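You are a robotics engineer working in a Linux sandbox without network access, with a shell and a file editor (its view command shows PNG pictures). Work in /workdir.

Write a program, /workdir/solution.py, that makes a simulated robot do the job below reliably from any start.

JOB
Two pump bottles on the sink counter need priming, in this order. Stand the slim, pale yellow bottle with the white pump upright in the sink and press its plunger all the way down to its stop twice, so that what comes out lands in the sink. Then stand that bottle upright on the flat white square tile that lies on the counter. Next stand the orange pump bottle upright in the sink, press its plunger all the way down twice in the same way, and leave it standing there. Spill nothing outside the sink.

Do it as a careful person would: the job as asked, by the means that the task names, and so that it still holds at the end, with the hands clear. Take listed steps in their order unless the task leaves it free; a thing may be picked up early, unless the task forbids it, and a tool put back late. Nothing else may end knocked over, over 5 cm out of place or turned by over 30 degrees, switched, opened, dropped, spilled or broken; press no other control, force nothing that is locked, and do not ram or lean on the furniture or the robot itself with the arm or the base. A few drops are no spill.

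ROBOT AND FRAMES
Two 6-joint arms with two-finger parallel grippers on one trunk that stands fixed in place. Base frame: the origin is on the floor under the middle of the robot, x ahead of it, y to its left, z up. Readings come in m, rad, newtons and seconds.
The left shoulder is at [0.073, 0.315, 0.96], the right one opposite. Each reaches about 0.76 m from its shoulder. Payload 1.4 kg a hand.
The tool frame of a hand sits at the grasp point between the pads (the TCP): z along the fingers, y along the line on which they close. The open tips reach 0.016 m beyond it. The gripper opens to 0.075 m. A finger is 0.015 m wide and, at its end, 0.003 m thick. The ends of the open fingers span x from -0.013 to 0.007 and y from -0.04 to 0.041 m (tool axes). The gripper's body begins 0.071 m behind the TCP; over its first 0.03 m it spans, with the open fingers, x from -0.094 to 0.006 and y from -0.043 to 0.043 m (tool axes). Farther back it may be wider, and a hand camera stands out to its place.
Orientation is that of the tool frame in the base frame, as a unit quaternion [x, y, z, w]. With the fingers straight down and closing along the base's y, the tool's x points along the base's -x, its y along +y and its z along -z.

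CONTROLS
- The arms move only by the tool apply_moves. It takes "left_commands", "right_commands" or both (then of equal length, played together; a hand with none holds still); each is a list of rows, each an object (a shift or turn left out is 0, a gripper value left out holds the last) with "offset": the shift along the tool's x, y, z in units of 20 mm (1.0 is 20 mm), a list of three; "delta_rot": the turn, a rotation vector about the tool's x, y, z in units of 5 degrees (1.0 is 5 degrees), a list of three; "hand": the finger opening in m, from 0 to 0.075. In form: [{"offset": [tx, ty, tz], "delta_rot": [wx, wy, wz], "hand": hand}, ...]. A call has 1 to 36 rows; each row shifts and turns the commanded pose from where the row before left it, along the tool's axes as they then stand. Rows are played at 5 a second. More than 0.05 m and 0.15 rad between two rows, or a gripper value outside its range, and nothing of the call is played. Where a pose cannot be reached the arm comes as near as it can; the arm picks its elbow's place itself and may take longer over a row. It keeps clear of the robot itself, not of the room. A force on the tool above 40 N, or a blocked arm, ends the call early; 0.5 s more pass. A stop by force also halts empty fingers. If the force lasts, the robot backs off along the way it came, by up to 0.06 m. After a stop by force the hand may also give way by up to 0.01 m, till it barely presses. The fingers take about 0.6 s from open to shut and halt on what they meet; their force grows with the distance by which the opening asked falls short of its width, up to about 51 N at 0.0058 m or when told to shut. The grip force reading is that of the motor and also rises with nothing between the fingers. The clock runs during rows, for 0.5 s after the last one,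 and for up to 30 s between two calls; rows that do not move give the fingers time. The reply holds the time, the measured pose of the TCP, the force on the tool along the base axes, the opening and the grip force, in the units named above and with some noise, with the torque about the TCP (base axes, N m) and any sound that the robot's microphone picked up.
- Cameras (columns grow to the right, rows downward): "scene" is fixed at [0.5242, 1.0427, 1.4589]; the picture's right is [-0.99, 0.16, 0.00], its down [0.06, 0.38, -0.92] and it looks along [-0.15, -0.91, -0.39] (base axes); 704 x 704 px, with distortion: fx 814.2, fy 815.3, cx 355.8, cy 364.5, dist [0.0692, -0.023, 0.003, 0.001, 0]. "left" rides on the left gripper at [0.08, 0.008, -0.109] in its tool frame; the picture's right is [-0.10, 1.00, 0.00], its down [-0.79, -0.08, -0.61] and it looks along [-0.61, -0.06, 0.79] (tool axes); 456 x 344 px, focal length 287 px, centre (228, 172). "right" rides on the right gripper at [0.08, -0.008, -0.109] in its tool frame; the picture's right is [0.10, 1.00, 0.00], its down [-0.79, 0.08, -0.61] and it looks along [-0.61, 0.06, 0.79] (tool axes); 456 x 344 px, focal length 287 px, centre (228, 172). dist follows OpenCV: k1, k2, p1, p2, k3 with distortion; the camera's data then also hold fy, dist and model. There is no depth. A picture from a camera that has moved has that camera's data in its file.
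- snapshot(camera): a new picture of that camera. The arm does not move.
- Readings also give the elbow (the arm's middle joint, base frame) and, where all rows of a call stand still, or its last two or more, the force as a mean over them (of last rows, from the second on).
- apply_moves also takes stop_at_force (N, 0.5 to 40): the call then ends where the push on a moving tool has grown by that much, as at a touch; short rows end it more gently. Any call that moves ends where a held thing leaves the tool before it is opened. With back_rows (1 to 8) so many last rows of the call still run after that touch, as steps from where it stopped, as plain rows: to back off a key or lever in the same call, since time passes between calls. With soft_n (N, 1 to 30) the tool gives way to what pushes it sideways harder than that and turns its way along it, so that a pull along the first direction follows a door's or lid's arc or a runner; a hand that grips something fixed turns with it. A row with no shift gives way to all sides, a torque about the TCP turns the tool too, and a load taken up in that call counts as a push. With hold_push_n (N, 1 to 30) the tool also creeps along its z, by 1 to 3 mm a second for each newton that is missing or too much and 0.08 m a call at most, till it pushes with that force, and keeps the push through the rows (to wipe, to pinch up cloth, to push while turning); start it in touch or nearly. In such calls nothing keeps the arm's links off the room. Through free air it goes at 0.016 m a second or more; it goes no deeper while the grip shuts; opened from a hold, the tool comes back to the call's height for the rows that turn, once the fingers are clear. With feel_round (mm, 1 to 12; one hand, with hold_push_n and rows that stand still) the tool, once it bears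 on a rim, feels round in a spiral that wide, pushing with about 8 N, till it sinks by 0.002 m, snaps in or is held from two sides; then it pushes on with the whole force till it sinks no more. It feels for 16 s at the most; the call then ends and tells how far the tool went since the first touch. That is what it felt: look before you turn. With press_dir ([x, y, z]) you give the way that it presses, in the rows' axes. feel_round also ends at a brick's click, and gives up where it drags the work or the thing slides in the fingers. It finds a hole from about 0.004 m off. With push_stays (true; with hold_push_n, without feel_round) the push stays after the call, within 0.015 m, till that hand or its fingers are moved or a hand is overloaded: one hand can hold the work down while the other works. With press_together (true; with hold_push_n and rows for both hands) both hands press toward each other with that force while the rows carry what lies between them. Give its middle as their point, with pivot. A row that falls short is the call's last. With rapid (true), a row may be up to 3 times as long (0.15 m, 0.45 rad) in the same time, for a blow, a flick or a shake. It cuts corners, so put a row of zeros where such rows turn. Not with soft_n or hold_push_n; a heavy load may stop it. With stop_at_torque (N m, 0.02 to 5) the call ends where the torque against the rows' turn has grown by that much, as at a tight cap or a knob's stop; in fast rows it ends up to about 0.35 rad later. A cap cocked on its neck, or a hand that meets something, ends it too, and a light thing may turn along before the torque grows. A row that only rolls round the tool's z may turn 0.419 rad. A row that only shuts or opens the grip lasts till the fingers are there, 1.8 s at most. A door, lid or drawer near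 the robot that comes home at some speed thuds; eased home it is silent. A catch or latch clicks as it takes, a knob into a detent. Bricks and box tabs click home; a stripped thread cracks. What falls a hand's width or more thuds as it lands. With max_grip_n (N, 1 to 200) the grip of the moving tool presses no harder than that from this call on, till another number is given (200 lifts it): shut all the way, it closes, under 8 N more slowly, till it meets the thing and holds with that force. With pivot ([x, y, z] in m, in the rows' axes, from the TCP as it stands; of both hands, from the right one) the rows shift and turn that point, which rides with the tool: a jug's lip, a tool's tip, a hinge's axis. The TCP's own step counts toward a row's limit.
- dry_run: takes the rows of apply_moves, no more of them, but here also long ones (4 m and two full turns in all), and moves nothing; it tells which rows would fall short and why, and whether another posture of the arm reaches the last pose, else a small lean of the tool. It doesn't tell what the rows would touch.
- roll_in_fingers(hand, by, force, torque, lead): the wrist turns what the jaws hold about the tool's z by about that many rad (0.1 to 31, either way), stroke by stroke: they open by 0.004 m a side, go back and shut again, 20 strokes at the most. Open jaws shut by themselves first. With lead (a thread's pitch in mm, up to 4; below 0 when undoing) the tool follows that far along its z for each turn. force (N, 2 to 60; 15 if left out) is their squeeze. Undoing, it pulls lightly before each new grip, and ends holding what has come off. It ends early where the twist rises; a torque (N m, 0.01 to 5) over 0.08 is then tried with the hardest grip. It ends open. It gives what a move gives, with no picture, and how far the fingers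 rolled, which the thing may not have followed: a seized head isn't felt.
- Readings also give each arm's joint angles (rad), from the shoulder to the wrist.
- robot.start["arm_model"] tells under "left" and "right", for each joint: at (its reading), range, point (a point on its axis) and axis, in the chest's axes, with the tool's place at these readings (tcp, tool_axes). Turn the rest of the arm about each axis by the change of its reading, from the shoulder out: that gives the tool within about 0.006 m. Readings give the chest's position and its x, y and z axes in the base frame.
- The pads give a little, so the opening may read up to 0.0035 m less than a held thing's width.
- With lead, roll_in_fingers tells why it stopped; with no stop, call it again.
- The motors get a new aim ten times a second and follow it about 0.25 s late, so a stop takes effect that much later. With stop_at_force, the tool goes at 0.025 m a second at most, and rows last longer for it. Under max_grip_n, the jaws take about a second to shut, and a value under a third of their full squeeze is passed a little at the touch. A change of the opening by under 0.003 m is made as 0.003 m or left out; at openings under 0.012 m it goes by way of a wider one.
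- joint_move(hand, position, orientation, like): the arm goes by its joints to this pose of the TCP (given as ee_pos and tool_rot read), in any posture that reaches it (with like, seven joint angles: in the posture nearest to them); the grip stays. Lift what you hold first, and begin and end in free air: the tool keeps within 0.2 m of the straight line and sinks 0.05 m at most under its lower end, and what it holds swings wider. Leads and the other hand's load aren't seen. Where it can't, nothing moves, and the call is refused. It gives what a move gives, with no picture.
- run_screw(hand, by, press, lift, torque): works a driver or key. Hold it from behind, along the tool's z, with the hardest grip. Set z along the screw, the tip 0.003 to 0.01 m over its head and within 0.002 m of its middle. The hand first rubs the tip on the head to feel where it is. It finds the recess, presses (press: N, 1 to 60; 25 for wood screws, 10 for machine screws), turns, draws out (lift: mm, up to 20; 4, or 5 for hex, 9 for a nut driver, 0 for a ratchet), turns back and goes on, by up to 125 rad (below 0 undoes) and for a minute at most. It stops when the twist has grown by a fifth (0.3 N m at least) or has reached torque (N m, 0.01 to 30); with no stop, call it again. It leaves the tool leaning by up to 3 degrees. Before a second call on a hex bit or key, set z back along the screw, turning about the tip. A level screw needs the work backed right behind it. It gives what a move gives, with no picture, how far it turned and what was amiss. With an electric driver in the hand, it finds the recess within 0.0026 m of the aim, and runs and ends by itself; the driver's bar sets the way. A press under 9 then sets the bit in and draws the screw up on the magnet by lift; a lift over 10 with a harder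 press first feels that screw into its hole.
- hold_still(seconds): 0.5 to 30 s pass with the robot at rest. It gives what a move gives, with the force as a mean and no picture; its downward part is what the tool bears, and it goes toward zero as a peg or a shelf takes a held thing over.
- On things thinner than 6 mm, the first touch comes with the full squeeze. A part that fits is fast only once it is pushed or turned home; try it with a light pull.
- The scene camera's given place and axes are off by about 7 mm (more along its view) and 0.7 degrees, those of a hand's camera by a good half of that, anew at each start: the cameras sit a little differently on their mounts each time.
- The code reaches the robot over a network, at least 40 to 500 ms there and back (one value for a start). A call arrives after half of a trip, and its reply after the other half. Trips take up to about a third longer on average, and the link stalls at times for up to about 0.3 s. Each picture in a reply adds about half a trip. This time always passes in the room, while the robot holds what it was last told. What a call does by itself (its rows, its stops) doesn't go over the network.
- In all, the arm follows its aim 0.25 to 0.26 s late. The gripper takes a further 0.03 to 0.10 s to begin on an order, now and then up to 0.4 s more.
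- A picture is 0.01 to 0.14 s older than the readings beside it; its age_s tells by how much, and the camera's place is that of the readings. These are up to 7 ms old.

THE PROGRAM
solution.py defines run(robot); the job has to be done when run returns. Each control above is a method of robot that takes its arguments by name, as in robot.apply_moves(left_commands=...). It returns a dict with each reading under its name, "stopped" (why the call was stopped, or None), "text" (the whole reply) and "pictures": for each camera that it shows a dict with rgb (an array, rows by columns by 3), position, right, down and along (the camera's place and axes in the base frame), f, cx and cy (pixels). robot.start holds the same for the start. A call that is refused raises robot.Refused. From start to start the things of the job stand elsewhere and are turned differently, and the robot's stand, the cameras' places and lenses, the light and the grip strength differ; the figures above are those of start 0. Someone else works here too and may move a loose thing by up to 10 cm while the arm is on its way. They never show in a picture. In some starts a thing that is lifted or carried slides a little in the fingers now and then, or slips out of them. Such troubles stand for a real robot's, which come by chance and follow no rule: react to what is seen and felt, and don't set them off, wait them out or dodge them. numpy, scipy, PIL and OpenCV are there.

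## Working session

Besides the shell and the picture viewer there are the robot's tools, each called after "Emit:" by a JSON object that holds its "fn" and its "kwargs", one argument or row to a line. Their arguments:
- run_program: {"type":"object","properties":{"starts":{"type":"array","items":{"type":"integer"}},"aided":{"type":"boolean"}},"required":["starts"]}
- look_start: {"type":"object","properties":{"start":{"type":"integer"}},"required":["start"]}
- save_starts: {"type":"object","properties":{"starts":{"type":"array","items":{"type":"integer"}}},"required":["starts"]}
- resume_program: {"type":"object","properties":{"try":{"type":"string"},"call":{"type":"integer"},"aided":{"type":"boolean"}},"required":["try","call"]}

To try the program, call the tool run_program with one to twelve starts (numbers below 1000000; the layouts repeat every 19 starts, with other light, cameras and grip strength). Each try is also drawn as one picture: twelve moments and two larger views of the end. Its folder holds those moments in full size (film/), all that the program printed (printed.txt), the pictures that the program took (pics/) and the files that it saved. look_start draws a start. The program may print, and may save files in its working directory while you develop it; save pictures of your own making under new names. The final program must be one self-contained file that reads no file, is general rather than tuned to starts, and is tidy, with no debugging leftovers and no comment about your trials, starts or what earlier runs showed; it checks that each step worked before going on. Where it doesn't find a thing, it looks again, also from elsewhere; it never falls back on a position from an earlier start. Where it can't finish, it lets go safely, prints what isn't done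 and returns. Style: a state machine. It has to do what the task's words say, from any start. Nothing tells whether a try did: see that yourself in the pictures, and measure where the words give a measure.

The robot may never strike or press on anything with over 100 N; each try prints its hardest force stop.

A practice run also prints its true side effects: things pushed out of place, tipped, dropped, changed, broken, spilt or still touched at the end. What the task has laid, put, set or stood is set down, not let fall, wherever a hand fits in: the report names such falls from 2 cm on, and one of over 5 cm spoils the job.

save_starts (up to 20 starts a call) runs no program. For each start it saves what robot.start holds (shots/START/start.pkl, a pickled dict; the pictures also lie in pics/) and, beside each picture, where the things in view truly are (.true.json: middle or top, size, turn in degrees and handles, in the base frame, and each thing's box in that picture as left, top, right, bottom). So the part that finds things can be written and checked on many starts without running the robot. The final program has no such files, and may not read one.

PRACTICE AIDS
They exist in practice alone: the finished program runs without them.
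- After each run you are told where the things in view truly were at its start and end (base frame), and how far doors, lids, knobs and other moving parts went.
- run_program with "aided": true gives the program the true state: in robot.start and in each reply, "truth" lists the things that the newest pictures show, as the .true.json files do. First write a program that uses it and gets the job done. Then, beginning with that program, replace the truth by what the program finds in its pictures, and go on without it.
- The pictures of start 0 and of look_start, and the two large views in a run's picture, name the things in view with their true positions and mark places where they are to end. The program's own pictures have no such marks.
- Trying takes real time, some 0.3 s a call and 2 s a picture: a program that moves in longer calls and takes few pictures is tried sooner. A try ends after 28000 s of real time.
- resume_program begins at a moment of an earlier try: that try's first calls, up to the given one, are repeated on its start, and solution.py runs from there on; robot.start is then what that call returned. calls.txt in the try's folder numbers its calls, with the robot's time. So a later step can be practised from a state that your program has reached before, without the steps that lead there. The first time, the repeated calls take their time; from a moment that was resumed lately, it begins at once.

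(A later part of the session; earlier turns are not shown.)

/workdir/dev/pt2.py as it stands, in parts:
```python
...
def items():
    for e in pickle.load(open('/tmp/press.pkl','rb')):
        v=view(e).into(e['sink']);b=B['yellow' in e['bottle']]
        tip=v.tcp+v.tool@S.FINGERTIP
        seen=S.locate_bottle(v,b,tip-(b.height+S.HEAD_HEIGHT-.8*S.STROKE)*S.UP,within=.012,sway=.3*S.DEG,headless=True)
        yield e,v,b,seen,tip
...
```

Emit:
{"fn": "run_program", "kwargs": {
  "starts": [2006,2009],
  "aided": true
}}

```text
start 2006: the program ran to its end; ended at 374 s after 253 calls; force stops 0; side effects: none; picture: runs/018_start2006/film.png
truly, at the start (base frame, m): cleanser bottle middle [0.597, 0.368, 0.966], turned -134.0 degrees; cleanser bottle pump middle [0.596, 0.369, 1.079], slid to -0.0 (shut 0.0, open 0.013); white swatch tile middle [0.442, -0.312, 0.884], turned -97.0 degrees; shower oil bottle middle [0.411, -0.081, 0.969], turned -97.0 degrees; shower oil bottle pump middle [0.409, -0.081, 1.084], slid to -0.0 (shut 0.0, open 0.013); nail brush middle [0.51, 0.466, 0.893], turned -75.0 degrees; measuring beaker middle [0.61, -0.274, 0.935], turned -90.0 degrees; soap drawer middle [0.558, 0.485, 0.747], slid to 0.0 (shut 0.0, open 0.366); dental drawer middle [0.558, -0.51, 0.747], slid to 0.0 (shut 0.0, open 0.366); thermometer stand middle [0.59, 0.546, 0.925], turned -90.0 degrees; bath thermometer middle [0.59, 0.546, 0.98], turned -90.0 degrees; white electric toothbrush key middle [0.636, -0.54, 0.98], slid to -0.0 (shut 0.0, open 0.002); white electric toothbrush middle [0.65, -0.54, 0.994], turned -90.0 degrees
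truly, at the end (base frame, m): cleanser bottle middle [0.427, -0.311, 0.974], turned 131.0 degrees; cleanser bottle pump middle [0.428, -0.31, 1.087], slid to -0.0 (shut 0.0, open 0.013); white swatch tile middle [0.442, -0.312, 0.884], turned -97.0 degrees; shower oil bottle middle [0.542, -0.147, 0.813], turned -114.0 degrees; shower oil bottle pump middle [0.54, -0.146, 0.928], slid to -0.0 (shut 0.0, open 0.013); nail brush middle [0.51, 0.466, 0.893], turned -75.0 degrees; measuring beaker middle [0.61, -0.274, 0.935], turned -90.0 degrees; bath thermometer key middle [0.578, 0.546, 1.027], slid to -0.0 (shut 0.0, open 0.003); bath thermometer middle [0.59, 0.546, 0.98], turned -90.0 degrees
truly, parts that move: cleanser bottle pump slides from 0 (shut) to 13 (open) mm: -0 at the start, -0 to 13 on the way, -0 at the end; shower oil bottle pump slides from 0 (shut) to 13 (open) mm: -0 at the start, -0 to 13 on the way, -0 at the end; soap drawer slides from 0 (shut) to 366 (open) mm: 0 at the start, 0 to 0 on the way, 0 at the end; dental drawer slides from 0 (shut) to 366 (open) mm: 0 at the start, 0 to 0 on the way, 0 at the end; white electric toothbrush key slides from 0 (shut) to 2 (open) mm: -0 at the start, -0 to -0 on the way, -0 at the end; bath thermometer key slides from 0 (shut) to 3 (open) mm: -0 at the start, -0 to -0 on the way, -0 at the end; sensor soap dispenser switch turns from 0 (shut) to 56 (open) degrees: -0 at the start, -0 to -0 on the way, -0 at the end; wax warmer heat dial turns from 0 (shut) to 180 (open) degrees: 0 at the start, 0 to 0 on the way, 0 at the end
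10:8 15:12 10:7 16:13 PICK: the right arm was stopped: stopped in row 5 (right hand): the held thing left the tool; the commanded pose is now the measured one
10:6 17:13 10:7 17:14

start 2009: the program ran to its end; ended at 340 s after 227 calls; force stops 0; side effects: none; picture: runs/018_start2009/film.png
truly, at the start (base frame, m): cleanser bottle middle [0.515, 0.312, 0.966], turned -180.0 degrees; cleanser bottle pump middle [0.515, 0.314, 1.079], slid to -0.0 (shut 0.0, open 0.013); white swatch tile middle [0.497, -0.322, 0.884], turned 67.0 degrees; shower oil bottle middle [0.486, -0.083, 0.969], turned -67.0 degrees; shower oil bottle pump middle [0.484, -0.084, 1.084], slid to -0.0 (shut 0.0, open 0.013); toothbrush middle [0.53, -0.48, 0.889], turned 0.0 degrees; dental drawer middle [0.608, -0.36, 0.747], slid to 0.0 (shut 0.0, open 0.366); measuring beaker middle [0.628, -0.19, 0.935], turned -90.0 degrees; white electric toothbrush middle [0.7, -0.39, 0.994], turned -90.0 degrees; nail brush middle [0.528, 0.55, 0.893], turned -75.0 degrees; rolled face cloth middle [0.558, -0.63, 0.899]; toothbrush charger middle [0.82, -0.39, 0.902], turned -90.0 degrees; aroma diffuser key middle [0.735, -0.574, 0.905], slid to -0.0 (shut 0.0, open 0.003)
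truly, at the end (base frame, m): cleanser bottle middle [0.489, -0.314, 0.974], turned 106.0 degrees; cleanser bottle pump middle [0.49, -0.314, 1.087], slid to -0.0 (shut 0.0, open 0.013); white swatch tile middle [0.497, -0.322, 0.884], turned 67.0 degrees; shower oil bottle middle [0.593, -0.003, 0.813], turned -65.0 degrees; shower oil bottle pump middle [0.591, -0.004, 0.928], slid to -0.0 (shut 0.0, open 0.013); toothbrush middle [0.53, -0.48, 0.889], turned 0.0 degrees; measuring beaker middle [0.628, -0.19, 0.935], turned -90.0 degrees
truly, parts that move: cleanser bottle pump slides from 0 (shut) to 13 (open) mm: -0 at the start, -0 to 13 on the way, -0 at the end; shower oil bottle pump slides from 0 (shut) to 13 (open) mm: -0 at the start, -0 to 13 on the way, -0 at the end; dental drawer slides from 0 (shut) to 366 (open) mm: 0 at the start, 0 to 0 on the way, 0 at the end; aroma diffuser key slides from 0 (shut) to 3 (open) mm: -0 at the start, -0 to -0 on the way, -0 at the end; bath thermometer key slides from 0 (shut) to 3 (open) mm: -0 at the start, -0 to -0 on the way, -0 at the end; sensor soap dispenser switch turns from 0 (shut) to 56 (open) degrees: -0 at the start, -0 to -0 on the way, -0 at the end; swan neck tap heat knob turns from 0 (shut) to 90 (open) degrees: 0 at the start, 0 to 0 on the way, 0 at the end; swan neck tap lever turns from 0 (shut) to 60 (open) degrees: 0 at the start, 0 to 0 on the way, 0 at the end
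10:8 15:12 10:7 16:13 10:7 17:12 10:8 15:14
```

```bash
cd /workdir && python dev/lg.py 018_start2006 'pick|carry|recover|set_down' 150 225 | cut -c1-330; python - <<'E'
import pickle
L=pickle.load(open('/workdir/runs/018_start2006/log.pkl','rb'))
for i,e in enumerate(L):
    if e['kind']=='move' and e['r'].get('stopped'): print(i,e['r']['text'][:1500])
E
```

```text
153 234.3 r pick/move p[419 150 1050] e[-2 0 3] r[-0.0 -0.2 0.1] L0.0 w74.7 | foot[418 153 880] ax[-0 -0] col-tcp[-1 3 -4] pump-0.0
154 235.6 r pick/settle p[420 150 1051] e[-1 -0 3] r[-0.0 -0.2 0.1] L0.0 w74.7 | foot[418 153 880] ax[-0 -0] col-tcp[-2 3 -4] pump-0.0
155 236.8 r pick/settle p[420 150 1049] e[-0 -0 2] r[0.2 -0.2 0.0] L0.0 w74.7 | foot[418 153 880] ax[-0 -0] col-tcp[-2 4 -2] pump-0.0
156 238.1 r pick/settle p[420 149 1047] e[-0 -0 0] r[-0.0 -0.0 -0.3] L0.0 w74.7 | foot[418 153 880] ax[-0 -0] col-tcp[-2 4 -1] pump-0.0
158 240.8 r pick/grip p[421 150 1045] e[1 0 -2] r[-0.1 0.3 -0.0] L0.0 w26.7 | foot[419 153 880] ax[-0 -0] col-tcp[-2 3 2] pump-0.0
159 242.5 r pick/move p[418 150 1086] e[-1 1 5] r[-0.2 -0.4 -0.3] L1.7 w26.7 | foot[418 153 920] ax[-0 -1] col-tcp[-0 2 1] pump-0.0
161 248.7 r carry/retire/move p[245 -223 1099] e[1 0 -0] r[0.5 -0.3 -0.1] L1.7 w26.7 | foot[191 -243 946] ax[18 7] col-tcp[-2 2 3] pump-0.0
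163 253.4 r carry/move p[437 -310 1084] e[-4 1 -1] r[0.4 0.9 0.0] L1.7 w26.7 | foot[432 -312 920] ax[1 1] col-tcp[-4 0 4] pump-0.0
165 255.7 r set_down/lower/move p[434 -312 1071] e[0 1 0] r[0.3 0.5 -0.2] L1.7 w26.7 | foot[431 -311 908] ax[-0 -0] col-tcp[-3 1 4] pump-0.0
166 257.6 r set_down/lower/move p[432 -312 1055] e[-5 1 -4] r[0.2 1.8 -0.2] L0.0 w26.7 | foot[425 -311 892] ax[1 -0] col-tcp[-3 1 5] pump-0.0
167 258.8 r set_down/lower/move p[433 -312 1051] e[-4 -0 -2] r[0.2 1.6 -0.0] L-0.7 w26.7 | foot[426 -312 888] ax[1 -0] col-tcp[-3 1 5] pump-0.0
168 260.1 r set_down/lower/move p[434 -312 1050] e[-4 0 2] r[-0.1 0.9 -0.2] L-1.4 w26.7 | foot[427 -312 888] ax[1 -0] col-tcp[-3 0 5] pump-0.0
169 260.9 r set_down/lower/move p[434 -312 1050] e[-3 -0 0] r[0.0 0.7 -0.2] L0.0 w26.7 | foot[427 -312 888] ax[1 -0] col-tcp[-3 1 5] pump-0.0
171 265.1 r wn/let_go/release/grip p[435 -313 1052] e[-2 -0 2] r[0.1 0.4 -0.1] L0.0 w75.0 | foot[427 -312 888] ax[-0 -0] col-tcp[-8 1 4] pump-0.0
172 266.5 r set_down/move p[421 -313 1078] e[0 -0 -4] r[0.0 0.5 -0.0] L0.0 w75.0 | foot[427 -312 888] ax[-0 -0] col-tcp[6 1 -22] pump-0.0
185 285.4 r pick/move p[406 -87 1051] e[-4 -3 -0] r[0.2 0.7 0.0] L0.0 w75.0 | foot[411 -81 880] ax[-0 -0] col-tcp[5 6 1] pump-0.0
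186 286.7 r pick/settle p[410 -84 1052] e[-0 0 1] r[0.2 -0.0 -0.1] L0.0 w75.0 | foot[411 -81 880] ax[-0 -0] col-tcp[1 3 0] pump-0.0
188 289.4 r pick/grip p[412 -83 1053] e[2 1 2] r[0.1 -0.4 -0.1] L0.0 w27.1 | foot[411 -81 880] ax[-0 -0] col-tcp[-1 2 -1] pump-0.0
189 291.1 r pick/move p[411 -84 1088] e[-0 -0 3] r[-0.1 -0.6 -0.0] L3.3 w27.1 | foot[410 -81 915] ax[-0 -0] col-tcp[-1 3 -2] pump-0.0
191 295.4 r carry/move p[546 -142 1094] e[-0 0 7] r[0.1 -0.9 -0.2] L3.3 w27.1 | foot[546 -142 921] ax[-0 1] col-tcp[0 2 -1] pump-0.0
193 299.0 r set_down/move p[548 -142 937] e[1 1 6] r[0.1 -0.6 -0.3] L3.3 w26.9 | foot[540 -139 763] ax[2 -1] col-tcp[-2 1 -2] pump0.0
195 301.8 r set_down/lower/move p[550 -143 920] e[2 -1 11] r[-0.2 -0.9 0.3] L3.3 w26.9 | foot[547 -144 746] ax[1 1] col-tcp[-2 1 -2] pump0.0
196 303.1 r set_down/lower/settle p[549 -142 911] e[1 -1 1] r[0.2 -0.4 0.1] L3.3 w26.9 | foot[545 -146 737] ax[1 1] col-tcp[-1 -2 -2] pump0.0
197 305.0 r set_down/lower/move p[549 -142 898] e[-6 -2 1] r[0.1 0.9 -0.1] L0.0 w26.9 | foot[541 -147 725] ax[2 1] col-tcp[-1 -1 -1] pump0.0
198 305.9 r set_down/lower/move p[549 -142 898] e[-5 -3 2] r[0.2 0.9 -0.0] L-0.7 w26.9 | foot[541 -146 725] ax[2 1] col-tcp[-1 0 -1] pump0.0
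199 306.8 r set_down/lower/move p[550 -142 898] e[-5 -2 0] r[0.2 0.8 -0.1] L0.0 w26.9 | foot[541 -146 725] ax[2 1] col-tcp[-1 -0 -1] pump0.0
201 311.0 r wn/let_go/release/grip p[552 -141 893] e[-3 -1 -5] r[0.2 0.7 -0.3] L0.0 w75.0 | foot[542 -147 724] ax[-0 -0] col-tcp[-10 -6 3] pump-0.0
202 312.5 r set_down/move p[540 -145 919] e[2 0 -4] r[0.1 0.3 0.1] L0.0 w75.0 | foot[542 -147 724] ax[-0 -0] col-tcp[2 -2 -23] pump-0.0
138 t: 205.0
left_ee_pos: [0.2599, 0.3004, 1.104]
left_tool_rot: [-0.003, 0.962, 0.026, 0.271]
left_wrist_force: [-0.3, -0.1, 0.5]
left_torque: [-0.01, 0.0, -0.02]
left_gripper_width: 0.075
left_grip_force: 0.0
left_joint angles: [0.056, -0.469, 0.0, 1.709, 1.356, 1.651, 0.04]
left_elbow: [-0.039, 0.3061, 1.1948]
right_ee_pos: [0.4333, 0.1456, 1.1016]
right_tool_rot: [-0.359, 0.818, 0.204, 0.401]
right_wrist_force: [0.5, 0.9, 0.2]
right_torque: [0.03, -0.01, 0.02]
right_gripper_width: 0.0
right_grip_force: 40.6
right_joint angles: [0.866, 0.717, 0.0, 0.593, 0.901, 1.555, 0.045]
right_elbow: [0.185, -0.1531, 1.159]
right joints allow a turn about the tool's z of: [1.92, -2.094]
chest position: [-0.0001, -0.0002, 0.9601]
chest axes: [[1.0, 0.0, 0.0], [0.0, 1.0, 0.0], [0.0, 0.0, 1.0]]
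stopped in row 5 (right hand): the held thing left the tool; the commanded pose is now the measured one
```

```bash
cd /workdir && python - <<'E'
import pickle,glob,numpy as np,re
# every logged slide or slip
for f in sorted(glob.glob('runs/0*/log.pkl')):
    if int(f[5:8])<8: continue
    try: L=pickle.load(open(f,'rb'))
    except Exception as x: continue
    last=None;picks=0
    for i,e in enumerate(L):
        if e.get('kind')!='move' or 'side' not in e: continue
        w=e['r'][e['side']+'_gripper_width']
        if re.search('pick/grip$',e['tag']): picks+=1;last=w;continue
        if e.get('hold') is None: last=None;continue
        if last is not None and 'release' not in e['tag'] and (abs(w-last)>.0012 or e['r'].get('stopped')):
            print(f[5:-8],'pick',picks,i,e['tag'],e['bottle'][:6],f'{last*1000:.1f}->{w*1000:.1f}',(e['r'].get('stopped') or '')[:70],'F',e['r'][e['side']+'_grip_force'])
        last=w
E
```

```text
008_start19 pick 1 24 pick/move pale y 27.0->22.1  F 50.5
008_start30 pick 1 29 pick/move pale y 30.4->28.3  F 52.7
008_start30 pick 2 113 carry/look_toward/park/move pale y 29.8->75.0  F 0.0
008_start30 pick 2 115 carry/move pale y 75.0->29.8  F 53.0
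010_start19 pick 2 93 pick/move pale y 27.0->20.3  F 50.8
010_start19 pick 2 95 carry/move pale y 20.3->0.0 stopped in row 4 (left hand): the held thing left the tool; the comman F 40.3
014_start81 pick 3 146 pick/move orange 28.5->21.3  F 58.7
014_start87 pick 2 112 pick/move pale y 26.5->19.4  F 53.2
014_start89 pick 3 138 pick/move orange 27.2->20.8  F 54.0
014_start89 pick 3 148 recover/move orange 20.5->0.0 stopped in row 3 (right hand): the held thing left the tool; the comma F 41.5
015_start89 pick 1 30 pick/move pale y 27.0->22.1  F 53.9
018_start2006 pick 3 138 pick/move pale y 28.3->0.0 stopped in row 5 (right hand): the held thing left the tool; the comma F 40.6
```

```bash
cd /workdir && cp /tmp/final_017.py solution.py && python dev/lg.py 018_start2006 '' 134 142 | cut -c1-200; python - <<'E'
import pickle,glob,numpy as np,re
# did anything move while no hand held it?
n=0
for f in sorted(glob.glob('runs/0*/log.pkl')):
    try: L=pickle.load(open(f,'rb'))
    except Exception as x: continue
    n+=1;last={}
    for i,e in enumerate(L):
        if not isinstance(e,dict) or not isinstance(e.get('truth'),dict): continue
        for k,t in e['truth'].items():
            if 'centre' not in t or 'pump' in k: continue
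            c=np.array(t['centre'])
            if k in last and np.linalg.norm(c-last[k])>.015 and not ('bottle' in k and re.search('pick|carry|set_down|recover|lift|place|lower',e.get('tag',''))):
                print(f[5:-8],i,e.get('tag'),k,(c-last[k]).round(3))
            last[k]=c
print(n,'logs')
E
```

```text
134 199.2 r pick/move p[433 144 1052] e[-0 -1 5] r[-0.0 -0.7 0.2] L0.0 w75.0 | foot[431 147 880] ax[-0 -0] col-tcp[-2 3 -5] pump-0.0
135 200.5 r pick/settle p[433 144 1048] e[-0 -0 1] r[0.0 0.2 0.2] L0.0 w75.0 | foot[431 147 880] ax[-0 -0] col-tcp[-2 3 -2] pump-0.0
137 202.9 r pick/grip p[434 145 1046] e[1 0 -1] r[-0.2 -0.1 0.1] L0.0 w28.3 | foot[419 160 882] ax[5 -5] col-tcp[-1 2 2] pump2.9
138 205.0 r pick/move p[433 146 1102] e[1 1 20] r[-0.4 -3.4 0.1] L1.7 w0.0 | foot[419 153 880] ax[1 -0] col-tcp[-12 7 -54] pump-0.0 stopped:stopped in row 5 (right hand): the held thing left the tool;
139 206.7 r look/withdraw/grip p[433 145 1100] e[-1 -0 -2] r[0.0 0.4 -0.1] L0.0 w74.7 | foot[418 153 880] ax[-0 -0] col-tcp[-15 8 -53] pump-0.0
140 210.6 r k/withdraw/retire/move p[190 -144 1102] e[2 3 2] r[-0.2 -0.3 -0.2] L0.0 w74.7 | foot[418 153 880] ax[-0 -0] col-tcp[228 297 -55] pump-0.0
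141 212.2 l /look_toward/park/move p[246 223 1105] e[1 1 -1] r[-0.1 -0.0 -0.3] L0.0 w75.0 | foot[418 153 880] ax[-0 -0] col-tcp[172 -70 -58] pump-0.0
008_start24 52 pump/press/push/move cleanser bottle [-0.012  0.049 -0.033]
008_start24 53 pump/press cleanser bottle [ 0.006 -0.013 -0.034]
008_start30 199 pump/press/push/move shower oil bottle [ 0.013 -0.04  -0.008]
014_start89 149 look/withdraw/grip shower oil bottle [-0.238 -0.427 -0.001]
63 logs
```

View /workdir/runs/017_start2009/film.png

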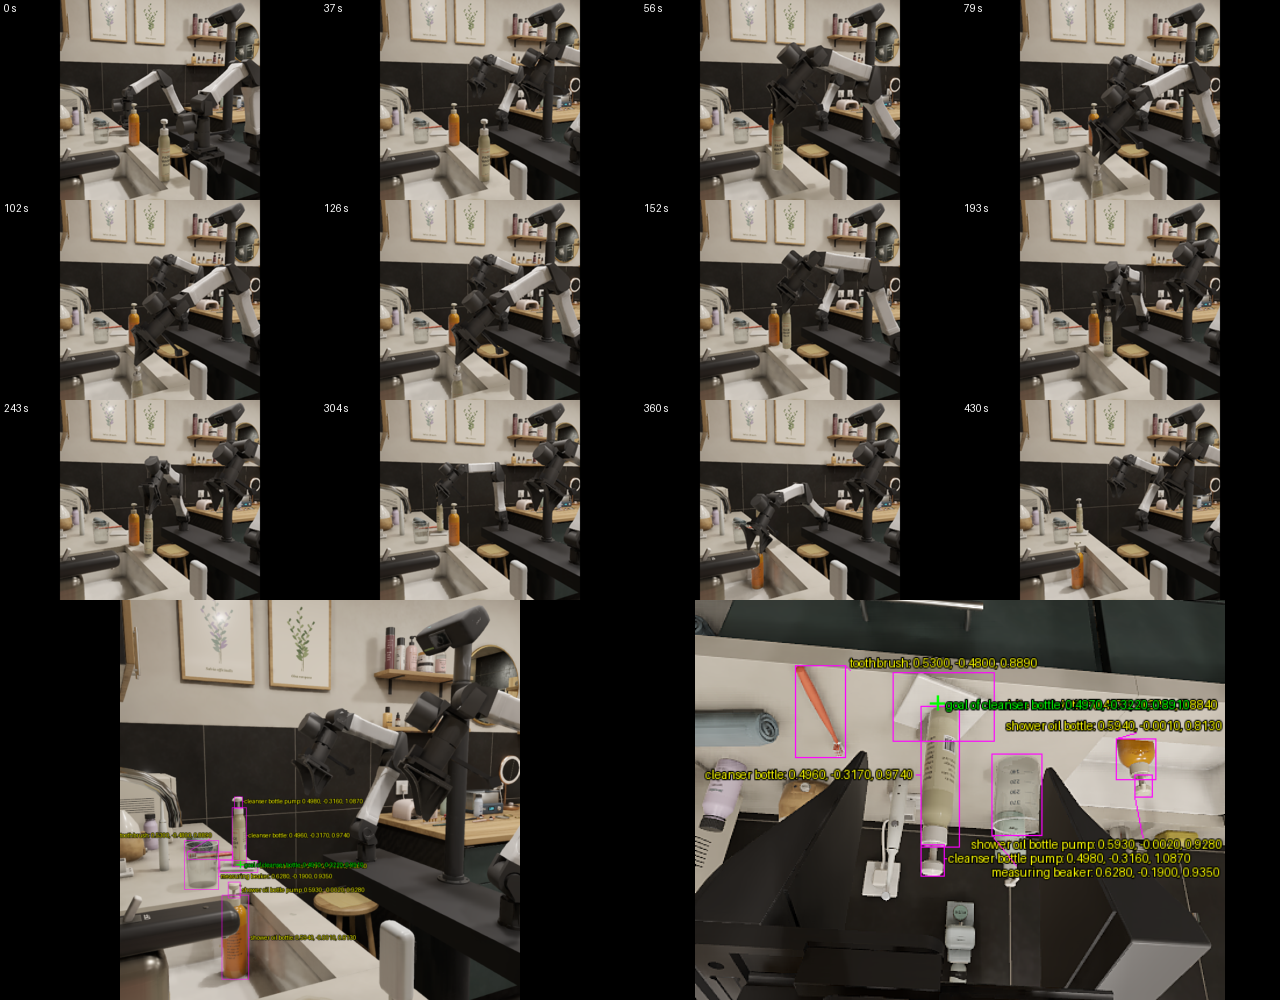

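```bash
cd /workdir && cat > dev/picks.py <<'E'
import pickle,glob,numpy as np,re,sys
from scipy.spatial.transform import Rotation as Rot
rows=[]
for f in sorted(glob.glob('/workdir/runs/0*/log.pkl')):
    run=f.split('/')[3]
    if int(run[:3])<int(sys.argv[1]): continue
    L=pickle.load(open(f,'rb'))
    for i,e in enumerate(L):
        if e.get('kind')!='move' or not re.search('pick/grip$',e['tag']) or i+1>=len(L): continue
        s=e['side'];n='cleanser bottle' if 'yellow' in e['bottle'] else 'shower oil bottle'
        j=next(k for k in range(i+1,len(L)) if L[k]['kind']=='move');e2=L[j]
        R=Rot.from_quat(e['r'][s+'_tool_rot']).as_matrix()@e['skew'];hd=np.degrees(np.arctan2(-R[0,1],R[1,1]));tilt=np.degrees(np.arccos(-R[2,2]))
        T0=L[i-1]['truth'];d=np.array(T0[n+' pump']['centre'])-T0[n]['centre']
        turned=[v for k,v in T0[n].items() if 'turn' in k or 'yaw' in k][0]
        noz=(turned-90-hd+180)%360-180
        T=e['truth'];ax=-np.array(T[n+' pump']['axis'])
        w,w2=e['r'][s+'_gripper_width']*1e3,e2['r'][s+'_gripper_width']*1e3
        rows.append((abs(noz),run,n[:2],tilt,w,np.degrees(np.arcsin(np.hypot(*ax[:2]))),T[n+' pump']['now']*1e3,w2,T[n]['centre'][2]<.9))
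rows.sort()
for lo in range(0,180,15):
    g=[r for r in rows if lo<=r[0]<lo+15]
    if g: print(f'{lo:3d} n={len(g):2d} w max {max(r[4] for r in g):.1f} lean mean {np.mean([r[5] for r in g]):.1f} max {max(r[5] for r in g):.1f} pump max {max(r[6] for r in g):.1f} slips',[(r[1][2:3]+r[1][9:],r[2],round(r[3]),round(r[5])) for r in g if r[7]<24])
print(len(rows),'sunk',sum(r[8] for r in rows),'sunk slips',sum(r[8] and r[7]<24 for r in rows))
E
python dev/picks.py 8
```

```text
  0 n= 4 w max 27.0 lean mean 0.3 max 0.6 pump max -0.0 slips []
 15 n= 8 w max 27.3 lean mean 0.3 max 0.8 pump max -0.0 slips []
 30 n= 5 w max 27.2 lean mean 0.7 max 2.1 pump max -0.0 slips []
 45 n= 7 w max 28.6 lean mean 1.8 max 3.1 pump max 1.3 slips [('481', 'sh', 40, 2)]
 60 n= 9 w max 31.4 lean mean 5.5 max 7.5 pump max 2.9 slips [('82006', 'cl', 51, 6)]
 75 n=18 w max 31.9 lean mean 5.9 max 8.1 pump max 3.4 slips []
 90 n= 9 w max 31.5 lean mean 5.1 max 7.5 pump max 2.9 slips []
105 n= 9 w max 35.8 lean mean 4.7 max 6.7 pump max 2.6 slips []
120 n=17 w max 30.4 lean mean 1.6 max 4.1 pump max 0.1 slips [('589', 'cl', 46, 3), ('487', 'cl', 41, 2)]
135 n=14 w max 27.3 lean mean 0.4 max 1.7 pump max 0.3 slips []
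150 n=15 w max 27.3 lean mean 0.3 max 1.1 pump max -0.0 slips []
165 n=16 w max 27.2 lean mean 0.4 max 1.3 pump max -0.0 slips [('819', 'cl', 41, 1), ('019', 'cl', 40, 0), ('489', 'sh', 40, 1)]
131 sunk 41 sunk slips 2
```

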